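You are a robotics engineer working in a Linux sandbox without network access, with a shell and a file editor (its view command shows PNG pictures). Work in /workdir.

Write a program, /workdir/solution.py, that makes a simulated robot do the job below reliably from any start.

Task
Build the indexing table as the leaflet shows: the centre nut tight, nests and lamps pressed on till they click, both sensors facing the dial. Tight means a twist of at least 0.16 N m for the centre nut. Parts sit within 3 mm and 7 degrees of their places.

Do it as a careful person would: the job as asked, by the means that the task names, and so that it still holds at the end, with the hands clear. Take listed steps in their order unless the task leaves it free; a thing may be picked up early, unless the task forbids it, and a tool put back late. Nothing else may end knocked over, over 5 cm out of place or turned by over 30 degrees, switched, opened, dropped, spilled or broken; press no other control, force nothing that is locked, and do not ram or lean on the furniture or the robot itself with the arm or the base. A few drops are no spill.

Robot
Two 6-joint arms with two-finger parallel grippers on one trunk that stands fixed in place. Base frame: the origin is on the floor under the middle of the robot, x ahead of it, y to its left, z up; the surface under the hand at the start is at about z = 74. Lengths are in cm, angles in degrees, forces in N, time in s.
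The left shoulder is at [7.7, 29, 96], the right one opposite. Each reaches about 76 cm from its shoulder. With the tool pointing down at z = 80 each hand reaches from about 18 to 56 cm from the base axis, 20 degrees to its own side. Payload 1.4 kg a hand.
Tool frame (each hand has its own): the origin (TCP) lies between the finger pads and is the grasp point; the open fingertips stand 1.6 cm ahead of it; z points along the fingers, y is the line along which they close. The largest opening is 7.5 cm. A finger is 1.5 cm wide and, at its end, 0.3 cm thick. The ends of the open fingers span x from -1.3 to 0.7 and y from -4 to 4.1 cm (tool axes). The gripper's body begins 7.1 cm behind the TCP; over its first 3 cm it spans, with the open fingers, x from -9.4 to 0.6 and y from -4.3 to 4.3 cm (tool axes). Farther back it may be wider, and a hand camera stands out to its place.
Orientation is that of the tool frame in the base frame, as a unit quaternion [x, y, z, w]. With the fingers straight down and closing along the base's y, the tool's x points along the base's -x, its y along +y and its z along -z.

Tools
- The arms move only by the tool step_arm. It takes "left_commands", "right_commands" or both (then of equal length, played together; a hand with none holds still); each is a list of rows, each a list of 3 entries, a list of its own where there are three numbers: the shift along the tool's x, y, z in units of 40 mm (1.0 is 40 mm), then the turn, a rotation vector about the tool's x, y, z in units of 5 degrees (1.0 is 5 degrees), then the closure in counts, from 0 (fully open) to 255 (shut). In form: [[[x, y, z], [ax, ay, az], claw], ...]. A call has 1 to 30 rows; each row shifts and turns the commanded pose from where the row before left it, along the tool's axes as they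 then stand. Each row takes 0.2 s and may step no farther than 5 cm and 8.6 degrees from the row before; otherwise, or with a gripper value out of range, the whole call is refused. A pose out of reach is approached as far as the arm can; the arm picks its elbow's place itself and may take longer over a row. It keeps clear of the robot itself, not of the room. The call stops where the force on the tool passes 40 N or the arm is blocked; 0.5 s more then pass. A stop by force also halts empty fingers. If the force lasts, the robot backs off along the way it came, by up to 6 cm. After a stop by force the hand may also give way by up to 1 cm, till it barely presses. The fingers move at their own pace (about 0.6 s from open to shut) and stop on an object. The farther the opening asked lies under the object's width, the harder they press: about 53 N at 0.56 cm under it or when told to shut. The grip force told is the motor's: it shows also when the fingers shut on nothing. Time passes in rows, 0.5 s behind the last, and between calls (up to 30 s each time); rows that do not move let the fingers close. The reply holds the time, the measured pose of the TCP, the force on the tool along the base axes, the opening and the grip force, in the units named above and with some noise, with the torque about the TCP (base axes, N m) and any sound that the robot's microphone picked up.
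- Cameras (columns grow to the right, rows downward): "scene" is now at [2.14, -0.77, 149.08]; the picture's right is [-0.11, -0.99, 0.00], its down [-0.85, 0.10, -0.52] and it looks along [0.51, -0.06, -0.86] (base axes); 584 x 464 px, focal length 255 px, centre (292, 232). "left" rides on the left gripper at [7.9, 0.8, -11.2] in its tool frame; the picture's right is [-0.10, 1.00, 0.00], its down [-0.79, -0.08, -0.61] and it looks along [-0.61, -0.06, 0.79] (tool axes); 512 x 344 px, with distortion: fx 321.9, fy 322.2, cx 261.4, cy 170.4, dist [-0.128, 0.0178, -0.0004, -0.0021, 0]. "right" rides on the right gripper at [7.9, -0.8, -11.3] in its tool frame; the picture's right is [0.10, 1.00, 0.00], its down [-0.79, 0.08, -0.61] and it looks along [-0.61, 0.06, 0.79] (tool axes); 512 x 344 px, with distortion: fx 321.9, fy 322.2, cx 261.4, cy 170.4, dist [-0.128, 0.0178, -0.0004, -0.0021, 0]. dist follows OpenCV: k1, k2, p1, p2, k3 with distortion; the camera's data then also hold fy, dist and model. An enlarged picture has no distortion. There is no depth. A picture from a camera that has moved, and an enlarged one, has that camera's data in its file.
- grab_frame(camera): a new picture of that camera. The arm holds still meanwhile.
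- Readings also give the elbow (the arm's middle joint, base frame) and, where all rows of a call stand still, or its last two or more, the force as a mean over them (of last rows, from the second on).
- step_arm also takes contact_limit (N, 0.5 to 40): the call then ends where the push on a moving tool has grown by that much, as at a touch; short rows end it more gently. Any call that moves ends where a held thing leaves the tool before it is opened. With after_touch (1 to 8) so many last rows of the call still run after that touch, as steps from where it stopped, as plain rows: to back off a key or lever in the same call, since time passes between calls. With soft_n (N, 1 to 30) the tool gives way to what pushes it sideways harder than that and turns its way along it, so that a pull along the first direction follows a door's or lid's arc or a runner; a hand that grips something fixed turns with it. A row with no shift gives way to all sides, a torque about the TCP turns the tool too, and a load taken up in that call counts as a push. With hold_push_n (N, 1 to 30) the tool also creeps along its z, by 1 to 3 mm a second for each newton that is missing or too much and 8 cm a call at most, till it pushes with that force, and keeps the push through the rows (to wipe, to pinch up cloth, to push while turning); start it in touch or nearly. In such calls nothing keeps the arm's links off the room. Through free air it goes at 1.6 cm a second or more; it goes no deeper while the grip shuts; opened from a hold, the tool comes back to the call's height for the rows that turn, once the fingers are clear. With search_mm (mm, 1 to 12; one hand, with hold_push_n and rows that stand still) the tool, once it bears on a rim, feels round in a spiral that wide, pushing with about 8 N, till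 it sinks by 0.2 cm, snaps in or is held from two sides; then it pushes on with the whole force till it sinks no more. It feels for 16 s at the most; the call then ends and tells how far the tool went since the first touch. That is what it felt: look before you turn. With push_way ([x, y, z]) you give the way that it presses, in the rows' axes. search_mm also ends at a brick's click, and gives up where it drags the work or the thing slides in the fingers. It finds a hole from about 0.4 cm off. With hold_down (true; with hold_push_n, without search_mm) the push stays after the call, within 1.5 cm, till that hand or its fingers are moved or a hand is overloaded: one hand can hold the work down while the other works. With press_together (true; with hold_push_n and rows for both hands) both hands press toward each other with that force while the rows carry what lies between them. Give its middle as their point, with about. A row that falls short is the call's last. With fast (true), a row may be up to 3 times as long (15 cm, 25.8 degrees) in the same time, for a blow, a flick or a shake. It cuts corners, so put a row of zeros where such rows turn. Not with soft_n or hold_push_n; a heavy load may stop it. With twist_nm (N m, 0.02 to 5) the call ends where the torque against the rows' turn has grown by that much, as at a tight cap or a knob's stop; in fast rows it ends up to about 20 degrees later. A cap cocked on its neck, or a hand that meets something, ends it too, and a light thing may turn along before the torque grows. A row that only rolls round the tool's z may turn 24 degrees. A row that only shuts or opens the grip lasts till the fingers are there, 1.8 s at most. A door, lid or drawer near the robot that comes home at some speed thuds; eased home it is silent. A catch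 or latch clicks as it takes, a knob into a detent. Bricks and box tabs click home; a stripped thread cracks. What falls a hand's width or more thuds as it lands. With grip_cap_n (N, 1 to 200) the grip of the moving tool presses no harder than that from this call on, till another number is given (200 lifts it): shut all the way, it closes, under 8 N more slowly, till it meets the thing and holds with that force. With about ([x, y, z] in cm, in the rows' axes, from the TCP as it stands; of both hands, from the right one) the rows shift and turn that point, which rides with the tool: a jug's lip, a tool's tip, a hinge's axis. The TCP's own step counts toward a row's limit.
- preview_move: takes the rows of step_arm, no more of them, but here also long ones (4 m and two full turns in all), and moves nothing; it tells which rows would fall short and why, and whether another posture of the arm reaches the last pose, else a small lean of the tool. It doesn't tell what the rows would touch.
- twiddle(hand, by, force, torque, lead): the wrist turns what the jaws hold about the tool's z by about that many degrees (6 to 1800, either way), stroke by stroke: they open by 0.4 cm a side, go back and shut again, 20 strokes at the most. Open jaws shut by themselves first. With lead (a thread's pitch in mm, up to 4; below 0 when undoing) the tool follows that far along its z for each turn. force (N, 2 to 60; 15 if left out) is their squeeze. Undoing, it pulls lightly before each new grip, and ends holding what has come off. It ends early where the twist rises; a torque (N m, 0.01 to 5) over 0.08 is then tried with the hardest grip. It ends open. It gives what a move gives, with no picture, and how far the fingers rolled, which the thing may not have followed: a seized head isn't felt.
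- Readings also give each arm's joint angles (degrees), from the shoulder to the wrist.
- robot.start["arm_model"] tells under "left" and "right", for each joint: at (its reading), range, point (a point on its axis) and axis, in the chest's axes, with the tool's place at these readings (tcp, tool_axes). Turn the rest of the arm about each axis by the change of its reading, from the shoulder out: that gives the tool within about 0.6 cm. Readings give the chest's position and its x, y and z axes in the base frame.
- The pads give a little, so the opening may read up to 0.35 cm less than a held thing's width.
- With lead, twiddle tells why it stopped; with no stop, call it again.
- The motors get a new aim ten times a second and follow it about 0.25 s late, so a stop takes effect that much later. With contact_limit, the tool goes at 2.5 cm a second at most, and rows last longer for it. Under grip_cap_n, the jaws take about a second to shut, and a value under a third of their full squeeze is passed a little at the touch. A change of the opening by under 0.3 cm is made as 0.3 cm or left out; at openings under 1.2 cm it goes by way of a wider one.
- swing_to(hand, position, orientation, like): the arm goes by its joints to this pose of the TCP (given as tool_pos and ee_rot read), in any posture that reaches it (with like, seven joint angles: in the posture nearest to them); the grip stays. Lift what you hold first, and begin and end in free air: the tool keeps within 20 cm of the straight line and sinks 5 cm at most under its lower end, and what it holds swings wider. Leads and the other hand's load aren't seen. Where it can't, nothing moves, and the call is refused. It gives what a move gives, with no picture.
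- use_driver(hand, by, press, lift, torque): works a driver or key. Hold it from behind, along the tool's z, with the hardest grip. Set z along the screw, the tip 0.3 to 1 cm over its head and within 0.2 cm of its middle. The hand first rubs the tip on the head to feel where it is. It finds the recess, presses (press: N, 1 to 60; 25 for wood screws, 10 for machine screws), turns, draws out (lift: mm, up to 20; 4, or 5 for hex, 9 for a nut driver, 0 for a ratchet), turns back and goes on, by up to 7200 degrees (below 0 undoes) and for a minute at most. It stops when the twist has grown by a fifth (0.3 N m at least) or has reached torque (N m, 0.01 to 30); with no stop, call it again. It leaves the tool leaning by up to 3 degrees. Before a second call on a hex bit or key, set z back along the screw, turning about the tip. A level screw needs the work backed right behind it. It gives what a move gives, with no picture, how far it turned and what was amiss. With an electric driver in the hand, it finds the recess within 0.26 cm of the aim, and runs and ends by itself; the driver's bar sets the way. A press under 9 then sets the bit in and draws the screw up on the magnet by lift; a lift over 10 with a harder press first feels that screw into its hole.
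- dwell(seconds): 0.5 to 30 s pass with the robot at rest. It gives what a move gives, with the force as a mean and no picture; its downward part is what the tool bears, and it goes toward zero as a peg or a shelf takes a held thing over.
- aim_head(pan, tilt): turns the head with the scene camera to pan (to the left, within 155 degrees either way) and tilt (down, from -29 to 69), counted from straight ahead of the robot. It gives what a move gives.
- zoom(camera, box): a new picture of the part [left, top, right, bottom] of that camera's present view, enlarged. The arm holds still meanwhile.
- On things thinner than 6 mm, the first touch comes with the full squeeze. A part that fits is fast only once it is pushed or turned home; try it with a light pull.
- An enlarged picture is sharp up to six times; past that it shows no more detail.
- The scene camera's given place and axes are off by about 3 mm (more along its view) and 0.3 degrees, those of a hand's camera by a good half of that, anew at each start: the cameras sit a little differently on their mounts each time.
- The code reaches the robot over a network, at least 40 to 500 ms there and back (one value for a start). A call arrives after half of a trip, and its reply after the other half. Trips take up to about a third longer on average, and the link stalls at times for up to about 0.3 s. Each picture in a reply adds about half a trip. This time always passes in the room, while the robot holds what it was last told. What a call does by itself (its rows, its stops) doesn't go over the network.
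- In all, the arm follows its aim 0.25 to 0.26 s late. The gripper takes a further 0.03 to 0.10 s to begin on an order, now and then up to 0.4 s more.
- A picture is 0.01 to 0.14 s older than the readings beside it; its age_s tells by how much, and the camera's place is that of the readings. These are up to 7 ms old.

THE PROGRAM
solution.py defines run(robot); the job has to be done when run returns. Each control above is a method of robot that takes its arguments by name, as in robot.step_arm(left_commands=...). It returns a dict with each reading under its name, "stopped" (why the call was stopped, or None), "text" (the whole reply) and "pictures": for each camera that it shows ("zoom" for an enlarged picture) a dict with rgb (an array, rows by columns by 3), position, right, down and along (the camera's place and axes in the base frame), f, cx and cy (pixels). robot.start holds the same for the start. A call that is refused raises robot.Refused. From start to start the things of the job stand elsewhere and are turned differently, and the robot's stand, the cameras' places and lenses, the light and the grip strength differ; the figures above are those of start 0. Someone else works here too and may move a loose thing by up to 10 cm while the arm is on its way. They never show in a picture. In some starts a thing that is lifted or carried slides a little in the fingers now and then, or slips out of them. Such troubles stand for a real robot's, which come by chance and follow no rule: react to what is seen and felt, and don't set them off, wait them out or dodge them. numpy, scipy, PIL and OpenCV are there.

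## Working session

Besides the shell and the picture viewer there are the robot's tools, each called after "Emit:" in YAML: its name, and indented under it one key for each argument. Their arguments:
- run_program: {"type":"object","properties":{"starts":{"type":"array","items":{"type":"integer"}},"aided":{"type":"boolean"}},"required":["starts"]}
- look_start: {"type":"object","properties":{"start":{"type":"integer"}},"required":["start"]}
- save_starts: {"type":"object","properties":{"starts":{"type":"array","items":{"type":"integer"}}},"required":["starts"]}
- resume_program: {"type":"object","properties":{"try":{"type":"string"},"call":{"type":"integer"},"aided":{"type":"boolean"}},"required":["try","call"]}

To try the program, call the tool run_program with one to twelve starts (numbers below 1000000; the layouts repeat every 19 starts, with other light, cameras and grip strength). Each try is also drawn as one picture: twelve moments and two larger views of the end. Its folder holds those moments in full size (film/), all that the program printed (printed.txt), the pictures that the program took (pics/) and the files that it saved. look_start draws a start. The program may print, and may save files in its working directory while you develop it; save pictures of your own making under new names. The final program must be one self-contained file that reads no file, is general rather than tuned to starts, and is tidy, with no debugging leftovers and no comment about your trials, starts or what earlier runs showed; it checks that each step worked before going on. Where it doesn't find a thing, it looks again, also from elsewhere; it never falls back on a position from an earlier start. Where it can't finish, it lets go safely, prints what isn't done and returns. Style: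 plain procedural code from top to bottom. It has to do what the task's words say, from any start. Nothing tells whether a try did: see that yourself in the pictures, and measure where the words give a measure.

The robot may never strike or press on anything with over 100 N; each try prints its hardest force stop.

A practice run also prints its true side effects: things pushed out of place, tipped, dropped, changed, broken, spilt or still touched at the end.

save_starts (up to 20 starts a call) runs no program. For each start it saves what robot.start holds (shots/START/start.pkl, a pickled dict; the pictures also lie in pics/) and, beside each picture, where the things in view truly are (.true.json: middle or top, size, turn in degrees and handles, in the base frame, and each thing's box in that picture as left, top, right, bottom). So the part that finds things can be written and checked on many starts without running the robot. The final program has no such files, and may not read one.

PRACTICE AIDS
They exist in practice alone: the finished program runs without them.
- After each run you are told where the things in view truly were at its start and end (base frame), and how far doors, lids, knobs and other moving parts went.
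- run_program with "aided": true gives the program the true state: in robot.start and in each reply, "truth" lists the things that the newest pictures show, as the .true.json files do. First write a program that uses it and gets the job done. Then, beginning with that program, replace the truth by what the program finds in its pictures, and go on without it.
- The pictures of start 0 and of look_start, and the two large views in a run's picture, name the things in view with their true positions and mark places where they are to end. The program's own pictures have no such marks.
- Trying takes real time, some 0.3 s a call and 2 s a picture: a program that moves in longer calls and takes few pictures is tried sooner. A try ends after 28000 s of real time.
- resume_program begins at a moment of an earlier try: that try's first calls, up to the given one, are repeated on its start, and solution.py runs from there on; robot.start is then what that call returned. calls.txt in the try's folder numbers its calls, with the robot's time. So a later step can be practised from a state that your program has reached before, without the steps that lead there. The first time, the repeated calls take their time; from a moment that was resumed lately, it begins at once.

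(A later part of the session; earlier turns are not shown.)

Emit:
run_program:
  starts: [275,276,277,278,279,280,281,283,284,285]

```text
start 275: the program ran to its end; ended at 1674 s after 1195 calls; force stops 0; side effects: none; picture: runs/048_start275/film.png
truly, at the start (base frame, cm): short bush middle [50.0, -51.8, 74.6], turned 142.0 degrees; tall bush middle [31.1, 2.3, 74.9], turned 6.0 degrees; drive crank middle [30.7, -21.2, 75.4], turned -136.0 degrees; star wheel middle [31.9, 14.2, 75.8], turned 83.0 degrees; dial plate middle [54.0, 22.6, 75.1], turned -160.0 degrees; red workpiece middle [32.3, -39.8, 75.2], turned -116.0 degrees; yellow workpiece middle [41.1, -49.3, 75.2], turned -32.0 degrees; green workpiece middle [33.9, -10.1, 75.2], turned -136.0 degrees; blue workpiece middle [39.3, -35.8, 75.2], turned 45.0 degrees; sensor post middle [43.1, 43.3, 77.6], turned 78.0 degrees; light sensor middle [62.3, 44.7, 75.4], turned -113.0 degrees; sensor post middle [40.6, 20.0, 77.6], turned 122.0 degrees; light sensor middle [67.7, 0.4, 75.4], turned -106.0 degrees; centre nut middle [61.5, 4.4, 74.8], turned -110.0 degrees; dial nest middle [67.1, -37.1, 74.9], turned -125.0 degrees; dial nest middle [32.9, -32.4, 74.9], turned 26.0 degrees
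truly, at the end (base frame, cm): drive crank middle [46.0, -11.0, 79.2], turned -90.0 degrees; star wheel middle [46.0, -3.0, 80.2], turned 89.0 degrees; dial plate middle [46.0, -3.0, 82.1], turned -91.0 degrees; red workpiece middle [40.6, -3.0, 83.9], turned 99.0 degrees; yellow workpiece middle [46.0, -8.5, 83.9], turned -8.0 degrees; green workpiece middle [51.4, -3.1, 83.9], turned -145.0 degrees; blue workpiece middle [46.0, 2.3, 83.9], turned -17.0 degrees; sensor post middle [46.0, 6.6, 80.2], turned -89.0 degrees; light sensor middle [55.2, -3.0, 84.2], turned -90.0 degrees; sensor post middle [55.6, -3.0, 80.2], turned 90.0 degrees; light sensor middle [46.0, 6.2, 84.2], turned 1.0 degrees; centre nut middle [46.0, -3.0, 84.1], turned -60.0 degrees; dial nest middle [40.6, -3.0, 82.6], turned -153.0 degrees; dial nest middle [46.0, 2.4, 82.6], turned 170.0 degrees; dial nest middle [45.9, -8.4, 82.6], turned 140.0 degrees; dial nest middle [51.4, -3.1, 82.6], turned -135.0 degrees
crank: it slipped out of the fingers

start 276: the program ran to its end; ended at 1553 s after 1139 calls; force stops 0; side effects: none; picture: runs/048_start276/film.png
truly, at the start (base frame, cm): short bush middle [41.4, -20.5, 74.6], turned -68.0 degrees; tall bush middle [40.8, 17.9, 74.9], turned 43.0 degrees; drive crank middle [37.8, -48.2, 75.4], turned 167.0 degrees; star wheel middle [37.9, 34.0, 75.8], turned -140.0 degrees; dial plate middle [56.4, 23.9, 75.1], turned -171.0 degrees; red workpiece middle [66.5, -41.7, 75.2], turned -50.0 degrees; yellow workpiece middle [53.7, -47.6, 75.2], turned 110.0 degrees; green workpiece middle [33.7, -16.6, 75.2], turned 168.0 degrees; blue workpiece middle [44.0, -32.7, 75.2], turned 51.0 degrees; sensor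 post middle [68.0, 46.6, 77.6], turned -84.0 degrees; light sensor middle [51.9, 45.3, 75.4], turned -81.0 degrees; sensor post middle [69.0, 41.8, 77.6], turned 170.0 degrees; light sensor middle [58.1, 35.8, 75.4], turned 107.0 degrees; centre nut middle [34.9, 18.4, 74.8], turned -43.0 degrees; dial nest middle [68.5, -34.6, 74.9], turned -165.0 degrees; dial nest middle [55.5, -19.8, 74.9], turned 35.0 degrees
truly, at the end (base frame, cm): short bush middle [46.0, -5.0, 77.2], turned -87.0 degrees; tall bush middle [46.0, 2.0, 77.5], turned -53.0 degrees; drive crank middle [46.0, -6.0, 79.2], turned -90.0 degrees; star wheel middle [46.0, 2.0, 80.2], turned 178.0 degrees; dial plate middle [46.0, 2.0, 82.1], turned 177.0 degrees; red workpiece middle [40.6, 2.3, 83.9], turned -73.0 degrees; yellow workpiece middle [45.7, -3.5, 83.9], turned -153.0 degrees; green workpiece middle [51.4, 1.7, 83.9], turned 83.0 degrees; blue workpiece middle [46.4, 7.3, 83.9], turned 8.0 degrees; sensor post middle [55.6, 2.0, 80.2], turned -90.0 degrees; light sensor middle [55.2, 2.0, 84.2], turned -90.0 degrees; sensor post middle [46.0, 11.6, 80.2], turned 91.0 degrees; light sensor middle [46.0, 11.2, 84.2], turned 1.0 degrees; centre nut middle [46.0, 2.0, 84.1], turned -94.0 degrees; dial nest middle [40.6, 2.3, 82.6], turned 155.0 degrees; dial nest middle [45.7, -3.4, 82.6], turned -144.0 degrees
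crank: it isn't where it was

start 277: the program ran to its end; ended at 1536 s after 1093 calls; force stops 0; side effects: none; picture: runs/048_start277/film.png
truly, at the start (base frame, cm): short bush middle [43.5, -19.5, 74.6], turned 153.0 degrees; tall bush middle [62.8, -1.2, 74.9], turned 15.0 degrees; drive crank middle [34.4, -31.2, 75.4], turned 15.0 degrees; star wheel middle [38.5, 21.8, 75.8], turned 89.0 degrees; dial plate middle [54.7, 27.7, 75.1], turned -39.0 degrees; red workpiece middle [46.7, -45.8, 75.2], turned -170.0 degrees; yellow workpiece middle [39.8, -40.5, 75.2], turned 173.0 degrees; green workpiece middle [56.7, -45.9, 75.2], turned 173.0 degrees; blue workpiece middle [61.2, -26.8, 75.2], turned 124.0 degrees; sensor post middle [30.4, 14.6, 77.6], turned 162.0 degrees; light sensor middle [64.0, 47.4, 75.4], turned 156.0 degrees; sensor post middle [32.9, 48.2, 77.6], turned 53.0 degrees; centre nut middle [37.2, 34.0, 74.8], turned -82.0 degrees; dial nest middle [61.2, -34.0, 74.9], turned 117.0 degrees; dial nest middle [31.3, -8.6, 74.9], turned -134.0 degrees; dial nest middle [46.8, -38.3, 74.9], turned -172.0 degrees
truly, at the end (base frame, cm): short bush middle [46.0, -5.0, 77.2], turned -12.0 degrees; tall bush middle [46.0, 2.0, 77.5], turned 56.0 degrees; drive crank middle [46.0, -6.0, 79.2], turned -90.0 degrees; star wheel middle [46.0, 2.0, 80.2], turned 0.0 degrees; dial plate middle [46.0, 2.0, 82.1], turned -1.0 degrees; red workpiece middle [40.6, 2.0, 83.9], turned 118.0 degrees; yellow workpiece middle [45.9, -3.4, 83.9], turned 118.0 degrees; green workpiece middle [51.4, 1.9, 83.9], turned 178.0 degrees; blue workpiece middle [46.1, 7.4, 83.9], turned 128.0 degrees; sensor post middle [46.0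, 11.6, 80.2], turned -180.0 degrees; light sensor middle [46.0, 11.1, 84.2], turned 0.0 degrees; sensor post middle [55.6, 2.0, 80.2], turned 89.0 degrees; light sensor middle [55.1, 2.0, 84.2], turned -90.0 degrees; centre nut middle [46.0, 2.0, 84.1], turned -112.0 degrees; dial nest middle [46.1, 7.4, 82.6], turned -144.0 degrees; dial nest middle [40.6, 2.1, 82.6], turned -21.0 degrees
tall bush: it isn't where it was

start 278: the program ran to its end; ended at 1787 s after 1139 calls; force stops 0; side effects: none; picture: runs/048_start278/film.png
truly, at the start (base frame, cm): short bush middle [52.4, -29.2, 74.6], turned -20.0 degrees; tall bush middle [48.5, 40.7, 74.9], turned 51.0 degrees; drive crank middle [51.5, -48.7, 75.4], turned 150.0 degrees; star wheel middle [69.4, 44.6, 75.8], turned -176.0 degrees; dial plate middle [54.0, 23.5, 75.1], turned -158.0 degrees; red workpiece middle [30.6, -26.8, 75.2], turned 171.0 degrees; yellow workpiece middle [31.0, -13.9, 75.2], turned -132.0 degrees; green workpiece middle [69.9, -25.3, 75.2], turned -64.0 degrees; blue workpiece middle [67.7, -37.0, 75.2], turned 21.0 degrees; sensor post middle [37.7, 24.8, 77.6], turned -41.0 degrees; light sensor middle [70.6, 30.4, 75.4], turned 138.0 degrees; sensor post middle [42.7, 38.9, 77.6], turned 84.0 degrees; light sensor middle [47.8, 48.8, 75.4], turned -20.0 degrees; centre nut middle [33.2, 12.5, 74.8], turned 32.0 degrees; dial nest middle [44.7, -23.8, 74.9], turned 64.0 degrees; dial nest middle [33.2, -45.6, 74.9], turned 116.0 degrees
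truly, at the end (base frame, cm): short bush middle [46.0, -5.0, 77.2], turned -34.0 degrees; tall bush middle [46.0, 2.0, 77.5], turned -24.0 degrees; drive crank middle [46.0, -6.0, 79.2], turned -90.0 degrees; dial plate middle [46.0, 2.0, 82.1], turned 179.0 degrees; red workpiece middle [40.6, 2.0, 83.9], turned 65.0 degrees; yellow workpiece middle [45.9, -3.4, 83.9], turned 137.0 degrees; green workpiece middle [51.4, 1.9, 83.9], turned -65.0 degrees; blue workpiece middle [46.0, 7.4, 83.9], turned 111.0 degrees; sensor post middle [46.0, 11.6, 80.2], turned -90.0 degrees; light sensor middle [46.0, 11.1, 84.2], turned 0.0 degrees; sensor post middle [55.6, 2.0, 80.2], turned 0.0 degrees; light sensor middle [55.2, 2.0, 84.2], turned -90.0 degrees; centre nut middle [46.0, 2.0, 84.1], turned 75.0 degrees; dial nest middle [46.0, -3.4, 82.6], turned -102.0 degrees; dial nest middle [46.1, 7.4, 82.6], turned -136.0 degrees; dial nest middle [40.6, 2.1, 82.6], turned -102.0 degrees
nest for red: it isn't where it was
far post: it slipped out of the fingers

start 279: the program ran to its end; ended at 1573 s after 1084 calls; force stops 0; side effects: none; picture: runs/048_start279/film.png
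truly, at the start (base frame, cm): short bush middle [59.7, -23.4, 74.6], turned 17.0 degrees; tall bush middle [39.3, 49.5, 74.9], turned -65.0 degrees; drive crank middle [73.4, -18.3, 75.4], turned -36.0 degrees; star wheel middle [40.6, 57.9, 75.8], turned 165.0 degrees; dial plate middle [55.9, 37.3, 75.1], turned 139.0 degrees; red workpiece middle [40.4, -8.6, 75.2], turned -50.0 degrees; yellow workpiece middle [70.6, -35.8, 75.2], turned 157.0 degrees; green workpiece middle [64.3, 13.8, 75.2], turned -130.0 degrees; blue workpiece middle [32.7, -19.9, 75.2], turned 144.0 degrees; sensor post middle [57.1, 58.7, 77.6], turned -92.0 degrees; light sensor middle [51.2, 53.8, 75.4], turned -16.0 degrees; sensor post middle [34.3, 32.6, 77.6], turned -158.0 degrees; light sensor middle [34.7, 40.4, 75.4], turned 109.0 degrees; centre nut middle [33.4, 10.3, 74.8], turned 126.0 degrees; dial nest middle [47.7, -16.4, 74.9], turned -160.0 degrees; dial nest middle [45.6, -31.1, 74.9], turned -63.0 degrees
truly, at the end (base frame, cm): short bush middle [46.0, 5.0, 77.2], turned 115.0 degrees; tall bush middle [46.0, 12.0, 77.5], turned -150.0 degrees; drive crank middle [46.0, 4.0, 79.2], turned -90.0 degrees; star wheel middle [46.0, 12.0, 80.2], turned 90.0 degrees; dial plate middle [46.0, 12.0, 82.1], turned -90.0 degrees; red workpiece middle [40.6, 12.0, 83.9], turned 126.0 degrees; yellow workpiece middle [46.0, 6.6, 83.9], turned -171.0 degrees; green workpiece middle [51.3, 12.0, 83.9], turned -132.0 degrees; blue workpiece middle [46.0, 17.4, 83.9], turned -128.0 degrees; sensor post middle [46.0, 21.6, 80.2], turned -179.0 degrees; light sensor middle [55.1, 12.0, 84.2], turned -90.0 degrees; sensor post middle [55.6, 12.0, 80.2], turned -90.0 degrees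; light sensor middle [46.0, 21.1, 84.2], turned 1.0 degrees; centre nut middle [46.0, 12.0, 84.1], turned -75.0 degrees; dial nest middle [51.4, 12.0, 82.6], turned -50.0 degrees; dial nest middle [40.6, 11.9, 82.6], turned -12.0 degrees

start 280: the program ran to its end; ended at 2240 s after 1206 calls; force stops 0; side effects: none; picture: runs/048_start280/film.png
truly, at the start (base frame, cm): short bush middle [58.5, -23.3, 74.6], turned -75.0 degrees; tall bush middle [30.3, -2.2, 74.9], turned -41.0 degrees; drive crank middle [47.3, -25.4, 75.4], turned -6.0 degrees; star wheel middle [36.0, 36.0, 75.8], turned -74.0 degrees; dial plate middle [51.4, 34.5, 75.1], turned 0.0 degrees; red workpiece middle [70.8, -17.1, 75.2], turned -170.0 degrees; yellow workpiece middle [46.9, -12.8, 75.2], turned 138.0 degrees; green workpiece middle [65.6, 3.1, 75.2], turned -15.0 degrees; blue workpiece middle [51.4, -38.7, 75.2], turned -6.0 degrees; sensor post middle [41.6, 55.0, 77.6], turned 84.0 degrees; light sensor middle [36.0, 55.8, 75.4], turned -52.0 degrees; sensor post middle [31.0, 48.0, 77.6], turned 19.0 degrees; light sensor middle [66.3, 53.5, 75.4], turned 82.0 degrees; centre nut middle [62.1, 27.7, 74.8], turned -96.0 degrees; dial nest middle [58.6, -16.6, 74.9], turned 161.0 degrees; dial nest middle [62.3, 12.0, 74.9], turned 175.0 degrees
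truly, at the end (base frame, cm): drive crank middle [46.0, 4.0, 79.2], turned -90.0 degrees; star wheel middle [46.0, 12.0, 80.2], turned 180.0 degrees; dial plate middle [46.0, 12.0, 82.1], turned 178.0 degrees; red workpiece middle [40.6, 12.1, 83.9], turned -139.0 degrees; yellow workpiece middle [45.9, 6.6, 83.9], turned 52.0 degrees; green workpiece middle [51.4, 11.8, 83.9], turned -19.0 degrees; blue workpiece middle [46.2, 17.4, 83.9], turned -153.0 degrees; sensor post middle [46.0, 21.6, 80.2], turned -179.0 degrees; light sensor middle [55.1, 11.9, 84.2], turned -88.0 degrees; sensor post middle [55.6, 12.0, 80.2], turned -88.0 degrees; light sensor middle [46.0, 21.2, 84.2], turned 0.0 degrees; centre nut middle [46.0, 12.0, 84.1], turned -96.0 degrees; dial nest middle [45.8, 6.6, 82.6], turned -145.0 degrees; dial nest middle [40.6, 12.1, 82.6], turned -177.0 degrees; dial nest middle [46.1, 17.4, 82.6], turned -174.0 degrees; dial nest middle [51.4, 11.8, 82.6], turned -24.0 degrees
left sensor: it doesn't go on

start 281: the program ran to its end; ended at 1689 s after 1189 calls; force stops 0; side effects: none; picture: runs/048_start281/film.png
truly, at the start (base frame, cm): short bush middle [33.1, -18.5, 74.6], turned -138.0 degrees; tall bush middle [41.2, 43.3, 74.9], turned -98.0 degrees; drive crank middle [35.9, -28.4, 75.4], turned 28.0 degrees; star wheel middle [33.9, 27.1, 75.8], turned -155.0 degrees; dial plate middle [56.6, 25.1, 75.1], turned 175.0 degrees; red workpiece middle [55.2, -26.3, 75.2], turned 167.0 degrees; yellow workpiece middle [54.5, -34.8, 75.2], turned -81.0 degrees; green workpiece middle [49.0, -28.7, 75.2], turned 92.0 degrees; blue workpiece middle [38.2, -41.7, 75.2], turned 173.0 degrees; sensor post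 middle [35.1, 17.5, 77.6], turned 136.0 degrees; light sensor middle [44.8, 21.2, 75.4], turned 47.0 degrees; sensor post middle [43.2, 32.9, 77.6], turned -38.0 degrees; light sensor middle [53.0, 52.6, 75.4], turned -174.0 degrees; centre nut middle [33.0, 9.9, 74.8], turned -164.0 degrees; dial nest middle [61.9, -12.4, 74.9], turned -168.0 degrees; dial nest middle [32.8, -1.2, 74.9], turned -147.0 degrees
truly, at the end (base frame, cm): short bush middle [46.0, -5.0, 77.2], turned 161.0 degrees; tall bush middle [46.0, 2.0, 77.5], turned -28.0 degrees; drive crank middle [46.0, -6.0, 79.2], turned -90.0 degrees; star wheel middle [46.0, 2.0, 80.2], turned -90.0 degrees; dial plate middle [46.0, 2.0, 82.1], turned 179.0 degrees; red workpiece middle [40.6, 2.0, 83.9], turned 66.0 degrees; yellow workpiece middle [45.9, -3.4, 83.9], turned -87.0 degrees; green workpiece middle [51.4, 2.0, 83.9], turned 28.0 degrees; blue workpiece middle [46.1, 7.3, 83.9], turned 131.0 degrees; sensor post middle [55.6, 2.0, 80.2], turned 90.0 degrees; light sensor middle [46.0, 11.2, 84.2], turned 0.0 degrees; sensor post middle [46.0, 11.6, 80.2], turned -180.0 degrees; light sensor middle [55.2, 2.0, 84.2], turned -90.0 degrees; centre nut middle [46.0, 2.0, 84.1], turned 176.0 degrees; dial nest middle [40.6, 2.0, 82.6], turned 146.0 degrees; dial nest middle [46.1, 7.4, 82.6], turned 78.0 degrees
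yellow workpiece: it isn't where it was

start 283: the program ran to its end; ended at 1630 s after 1103 calls; force stops 0; side effects: none; picture: runs/048_start283/film.png
truly, at the start (base frame, cm): short bush middle [30.2, 11.0, 74.6], turned -20.0 degrees; tall bush middle [30.3, 20.2, 74.9], turned 8.0 degrees; drive crank middle [34.0, -22.7, 75.4], turned -8.0 degrees; star wheel middle [35.9, 30.8, 75.8], turned -85.0 degrees; dial plate middle [53.5, 26.0, 75.1], turned 36.0 degrees; red workpiece middle [61.5, -24.4, 75.2], turned -108.0 degrees; yellow workpiece middle [35.0, -33.6, 75.2], turned -73.0 degrees; green workpiece middle [34.4, -45.4, 75.2], turned -179.0 degrees; blue workpiece middle [44.5, -43.7, 75.2], turned -17.0 degrees; sensor post middle [41.9, 51.2, 77.6], turned 57.0 degrees; light sensor middle [64.1, 43.4, 75.4], turned -12.0 degrees; sensor post middle [37.8, 19.5, 77.6], turned -70.0 degrees; light sensor middle [58.0, 42.3, 75.4], turned 125.0 degrees; centre nut middle [61.9, -2.3, 74.8], turned 68.0 degrees; dial nest middle [66.2, -13.8, 74.9], turned -165.0 degrees; dial nest middle [31.5, 3.6, 74.9], turned 116.0 degrees
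truly, at the end (base frame, cm): short bush middle [46.0, -5.0, 77.2], turned -86.0 degrees; tall bush middle [46.0, 2.0, 77.5], turned -95.0 degrees; drive crank middle [46.0, -6.0, 79.2], turned -90.0 degrees; star wheel middle [46.0, 2.0, 80.2], turned -90.0 degrees; dial plate middle [46.0, 2.0, 82.1], turned 89.0 degrees; red workpiece middle [40.6, 2.0, 83.9], turned -159.0 degrees; yellow workpiece middle [45.9, -3.4, 83.9], turned -154.0 degrees; green workpiece middle [51.4, 1.9, 83.9], turned -178.0 degrees; blue workpiece middle [46.0, 7.3, 83.9], turned -42.0 degrees; sensor post middle [46.0, 11.6, 80.2], turned -179.0 degrees; light sensor middle [46.0, 11.1, 84.2], turned 1.0 degrees; sensor post middle [55.6, 2.0, 80.2], turned -1.0 degrees; light sensor middle [55.2, 2.0, 84.2], turned -91.0 degrees; centre nut middle [46.0, 2.0, 84.1], turned 167.0 degrees; dial nest middle [40.6, 2.0, 82.6], turned 144.0 degrees; dial nest middle [46.1, 7.4, 82.6], turned 22.0 degrees
nest for blue: it isn't where it was

start 284: the program ran to its end; ended at 1457 s after 1063 calls; force stops 1, the hardest at 40 N; side effects: none; picture: runs/048_start284/film.png
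truly, at the start (base frame, cm): short bush middle [60.1, -16.7, 74.6], turned 50.0 degrees; tall bush middle [48.9, 59.0, 74.9], turned 37.0 degrees; drive crank middle [35.4, -3.8, 75.4], turned -149.0 degrees; star wheel middle [29.9, 38.7, 75.8], turned 122.0 degrees; dial plate middle [48.0, 41.6, 75.1], turned -81.0 degrees; red workpiece middle [38.5, -22.3, 75.2], turned 1.0 degrees; yellow workpiece middle [29.6, -32.7, 75.2], turned -166.0 degrees; green workpiece middle [25.6, -13.0, 75.2], turned 22.0 degrees; blue workpiece middle [46.1, -5.2, 75.2], turned 147.0 degrees; sensor post middle [37.6, 54.5, 77.6], turned 172.0 degrees; light sensor middle [54.6, 56.3, 75.4], turned 71.0 degrees; light sensor middle [62.5, 39.8, 75.4], turned 157.0 degrees; dial nest middle [62.2, 1.4, 74.9], turned 173.0 degrees; dial nest middle [60.3, 12.2, 74.9], turned -47.0 degrees; dial nest middle [35.8, -34.7, 74.9], turned 143.0 degrees; dial nest middle [29.6, -19.6, 74.9], turned -150.0 degrees
truly, at the end (base frame, cm): drive crank middle [41.0, 9.0, 79.2], turned -90.0 degrees; star wheel middle [41.0, 17.0, 80.2], turned 90.0 degrees; dial plate middle [41.0, 17.0, 82.1], turned -89.0 degrees; red workpiece middle [35.7, 16.9, 83.9], turned -40.0 degrees; yellow workpiece middle [41.1, 11.6, 83.9], turned 166.0 degrees; green workpiece middle [46.4, 17.1, 83.9], turned 84.0 degrees; blue workpiece middle [40.9, 22.4, 83.9], turned -119.0 degrees; sensor post middle [50.6, 17.0, 80.2], turned 90.0 degrees; light sensor middle [50.2, 17.0, 84.2], turned -90.0 degrees; sensor post middle [41.0, 26.6, 80.2], turned 180.0 degrees; light sensor middle [41.0, 26.2, 84.2], turned 0.0 degrees; centre nut middle [41.0, 17.0, 84.1], turned -47.0 degrees; dial nest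 middle [35.6, 16.9, 82.6], turned 153.0 degrees; dial nest middle [46.4, 17.0, 82.6], turned -37.0 degrees; dial nest middle [41.1, 11.6, 82.6], turned -90.0 degrees; dial nest middle [41.0, 22.4, 82.6], turned -13.0 degrees
tall bush: it isn't where it was

start 285: the program ran to its end; ended at 2026 s after 1118 calls; force stops 0; side effects: none; picture: runs/048_start285/film.png
truly, at the start (base frame, cm): short bush middle [31.6, -18.4, 74.6], turned 41.0 degrees; tall bush middle [51.5, 18.7, 74.9], turned -76.0 degrees; drive crank middle [32.2, -30.2, 75.4], turned 146.0 degrees; star wheel middle [39.4, 37.1, 75.8], turned 179.0 degrees; dial plate middle [69.6, 38.9, 75.1], turned -157.0 degrees; red workpiece middle [48.1, -42.7, 75.2], turned -153.0 degrees; yellow workpiece middle [30.9, -9.7, 75.2], turned 45.0 degrees; green workpiece middle [34.9, -50.9, 75.2], turned 61.0 degrees; blue workpiece middle [67.4, -32.7, 75.2], turned -131.0 degrees; sensor post middle [37.6, 27.2, 77.6], turned 137.0 degrees; light sensor middle [48.7, 39.6, 75.4], turned -104.0 degrees; sensor post middle [61.8, 13.7, 77.6], turned -41.0 degrees; light sensor middle [31.7, 38.9, 75.4], turned 109.0 degrees; centre nut middle [31.3, 3.8, 74.8], turned 169.0 degrees; dial nest middle [45.3, -32.2, 74.9], turned 119.0 degrees; dial nest middle [45.7, -21.7, 74.9], turned 49.0 degrees
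truly, at the end (base frame, cm): short bush middle [46.0, -5.0, 77.2], turned 6.0 degrees; tall bush middle [46.0, 2.0, 77.5], turned 130.0 degrees; drive crank middle [46.0, -6.0, 79.2], turned -90.0 degrees; star wheel middle [46.0, 2.0, 80.2], turned 89.0 degrees; dial plate middle [46.0, 2.0, 82.1], turned 179.0 degrees; red workpiece middle [40.6, 2.1, 83.9], turned 167.0 degrees; yellow workpiece middle [45.9, -3.4, 83.9], turned -45.0 degrees; green workpiece middle [51.3, 1.9, 83.9], turned 31.0 degrees; blue workpiece middle [46.0, 7.4, 83.9], turned -42.0 degrees; sensor post middle [55.6, 2.0, 80.2], turned 91.0 degrees; light sensor middle [55.2, 1.9, 84.2], turned -89.0 degrees; sensor post middle [46.0, 11.6, 80.2], turned -90.0 degrees; light sensor middle [46.1, 11.1, 84.2], turned 0.0 degrees; centre nut middle [46.0, 2.0, 84.1], turned -72.0 degrees; dial nest middle [51.4, 1.9, 82.6], turned -157.0 degrees; dial nest middle [45.9, -3.4, 82.6], turned -41.0 degrees
centre nut: the jaws missed it
```

```bash
cd /workdir && ls runs | tail -12 && for s in 276 280 284; do echo "== $s"; grep -nE "HIDDEN|FORGET|FOUND|slant -?[1-9]|TROUBLE|END|dial turned|stopped" runs/048_start$s/log.txt | cut -c1-220; done
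```

```text
047_start273
047_start274
048_start275
048_start276
048_start277
048_start278
048_start279
048_start280
048_start281
048_start283
048_start284
048_start285
== 276
39:[72 89] HIDDEN green lamp 15.256 1.581
118:[162 222] TROUBLE crank it isn't where it was 
437:[527 738]    step_arm l 18 {'twist_nm': 0.28, 'grip_cap_n': 25} F [0.0, -0.6, -0.2] gap 2.84 24.9 stopped in row 8 (left hand): the torque grew by the amount asked; the commanded pose is now the measured one 
809:[835 1152]   dial turned -2.253
813:[838 1156]   dial turned -1.782
817:[841 1161]   dial turned -1.658
1201:[1014 1395] FORGET [61.6   3.37 74.  ]
1210:[1025 1403] FOUND [61.6   3.35 74.  ] False
1212:[1025 1403] CARRY green lamp -> (array([32.,  0.]), 0) left tilt 52.5 short 0.0 slant -7.0 cost 14.24 from [61.6   3.35 74.  ] lean 0
1321:[1139 1553] END 20 real 1379.109
== 280
386:[447 845]    step_arm l 20 {'twist_nm': 0.28, 'grip_cap_n': 25} F [0.8, 0.5, 1.9] gap 2.83 23.0 stopped in row 20 (left hand): the torque grew by the amount asked; the commanded pose is now the measured one 
807:[796 1466]   dial turned 2.029
811:[799 1472]   dial turned 0.945
815:[802 1478]   dial turned -2.422
1200:[1042 1963] TROUBLE left sensor it doesn't go on 
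1439:[1206 2239] END 20 real 1815.633
== 284
44:[84 100] HIDDEN nest 15.292 1.952
54:[103 128] TROUBLE tall bush it isn't where it was 
381:[454 663]    step_arm l 20 {'twist_nm': 0.28, 'grip_cap_n': 25} F [-1.5, 0.8, -0.9] gap 2.83 21.8 stopped in row 12 (left hand): the torque grew by the amount asked; the commanded pose is now the measured one 
395:[469 677] FORGET [56.98 19.33 74.  ]
398:[481 681] FOUND [56.98 19.33 74.  ] False
764:[774 1075]   dial turned 0.88
768:[777 1079]   dial turned 0.516
1255:[1006 1400]    step_arm r 16  F [1.3, 0.3, 1.8] gap 3.25 59.4 stopped in row 16 (right hand): the force on the tool passed its limit at 40 N (the readings are from after the stop); the commanded pose is now the meas
1304:[1063 1456] END 20 real 1307.929
```

```bash
cd /workdir && cat src/9_job.py && wc -l src/*.py
```

```text
# ---------------------------------------------------------------- the job

def carry(job, plan, step):
    log('CARRY', plan.part.kind, '->', step.name if plan.spot is None else (plan.spot[:2, 3], round(lean_of(plan.spot))), plan.arm.hand, 'tilt', GRIP_TILTS[plan.choice[1]], 'short', GRIP_SHORTS[plan.choice[1]], 'slant', GRIP_SLANTS[plan.choice[1]], 'cost', plan.cost, 'from', plan.part.pose[:3, 3], 'lean', round(lean_of(plan.part.pose)))
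    for arm in job.arms.values():
        if arm is not plan.arm:
            park(job, arm)
    plan.part.failures.append(plan.choice)
    pick_up(job, plan.arm, plan.part, plan.grip)
    if plan.arm.load is not None and plan.spot is None:
        put_on(job, plan.arm, step)
    elif plan.arm.load is not None:
        put_down(job, plan.arm, plan.spot)
    plan.part.failures.pop()


def best_plan(job, parts, step):
    """A plan that gets one of these parts on its way, or clears away a neighbour that makes this awkward."""
    plan = cheapest(plan_carry(job, part, step) for part in parts)
    part, limit = plan.part, max(AWKWARD, plan.cost - AWKWARD / 2)
    others = [other for other in loose_parts(job) if other is not part and other.moves < 3]
    others = sorted(others, key=lambda other: norm(other.pose[:2, 3] - part.pose[:2, 3]))[:5]
    groups = [[other] for other in others] + [others[:count] for count in range(2, len(others) + 1)]
    for group in groups if plan.cost > AWKWARD else ():
        if plan_carry(job, part, step, scenery(job, part, *group)).cost < limit:
            easier = cheapest(plan_carry(job, other) for other in group)
            if easier.cost < limit:
                return easier
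    return plan


def shut_in(job, part):
    """Whether a part will be much more awkward to take once the steps before its own are done."""
    steps = list(job.steps.values())
    last = max(index for index, step in enumerate(steps) if step.kind == part.kind)
    built = [SimpleNamespace(kind=step.kind, pose=seat_of(job, step)) for step in steps[:last]]
    costs = []
    for parts in (built, []):
        grounds = grounds_of(job, placed(BASE, job.base) + solids_of(parts))
        costs.append(min((grip_costs(arm, part.kind, part.pose, grounds) + askew(part.kind, 30)).min()
                         for arm in job.arms.values()))
    return costs[0] > min(costs[1] + 1.6, AWKWARD)


def next_plan(job, step):
    """What to carry next: a part that the table would shut in, else the step's own or what blocks it."""
    for part in loose_parts(job) if not done_steps(job) else ():
        if part.moves < 2 and shut_in(job, part):
            plan = best_plan(job, [part], None)
            if np.isfinite(plan.cost):
                return plan
    parts = loose_parts(job, step.kind)
    require(parts, "it is not in sight")
    plan = best_plan(job, [part for part in parts if part.astray] or parts, step)
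    require(np.isfinite(plan.cost), "no hand gets at it")
    return plan


def clear_hands(job):
    """After a setback: lets go of what is stuck, puts down what else is held, and frees the fingers."""
    for arm in job.arms.values():
        if arm.load is not None and holds_fast(job, arm):
            let_go(job, arm)
        spots = [] if arm.load is None else [flat(*spot) for spot in free_spots(job, arm.load)]
        spots.sort(key=lambda spot: turn_costs(job, arm, spot, turns_of(arm.load.kind), 0).min())
        for spot in spots:
            if arm.load is not None:
                with suppress(RuntimeError, job.robot.Refused):
                    put_down(job, arm, spot)
        arm.load = None
        set_gap(job, arm, arm.asked_gap or arm.gap + JAW_PLAY)


def work(job):
    """Does the steps in their order. It looks round first, after each setback and when all is built."""
    setbacks, stale = Counter(), True
    for _ in range(150):
        step = next_step(job)
        try:
            if stale:
                clear_hands(job)
                look_round(job)
            elif step:
                carry(job, next_plan(job, step), step)
            else:
                return
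            stale = step is not None and next_step(job) is None
        except Exception as trouble:
            name = step.name if step else "last look"
            print(f"{name}: {trouble}")
            log('TROUBLE', name, trouble, '' if type(trouble) is RuntimeError else 'CRASH ' + traceback.format_exc()); shot(job, 'trouble%d' % _N[1])
            setbacks[name], stale = setbacks[name] + 1, True
            if setbacks[name] > 6:
                return


def new_job(robot):
    steps = leaflet_steps()
    parts = [SimpleNamespace(kind=step.kind, pose=None, astray=False, clicked=False, moves=0, failures=[])
             for step in steps.values()]
    job = SimpleNamespace(robot=robot, base=None, steps=steps, parts=parts, accepted=[],
                          arms={hand: new_arm(hand, robot.start) for hand in SIDES},
                          wide={hand: as_view(robot.start["pictures"][hand]) for hand in SIDES})
    for arm in job.arms.values():
        stay(job, arm)
    return job


def run(robot):
    job = new_job(robot)
    work(job)
    for _ in range(2):
        with suppress(RuntimeError, robot.Refused):
            clear_hands(job)
            for arm in job.arms.values():
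                park(job, arm)
    undone = [step.name for step in job.steps.values() if step.part is None]
    print("Not done: " + ", ".join(undone) if undone else "The indexing table is built.")
    90 src/1_geometry.py
   186 src/2_shapes.py
   288 src/3_vision.py
   220 src/4_survey.py
   335 src/5_arms.py
   272 src/6_plan.py
    60 src/7_steps.py
   501 src/8_moves.py
   119 src/9_job.py
  2071 total
```

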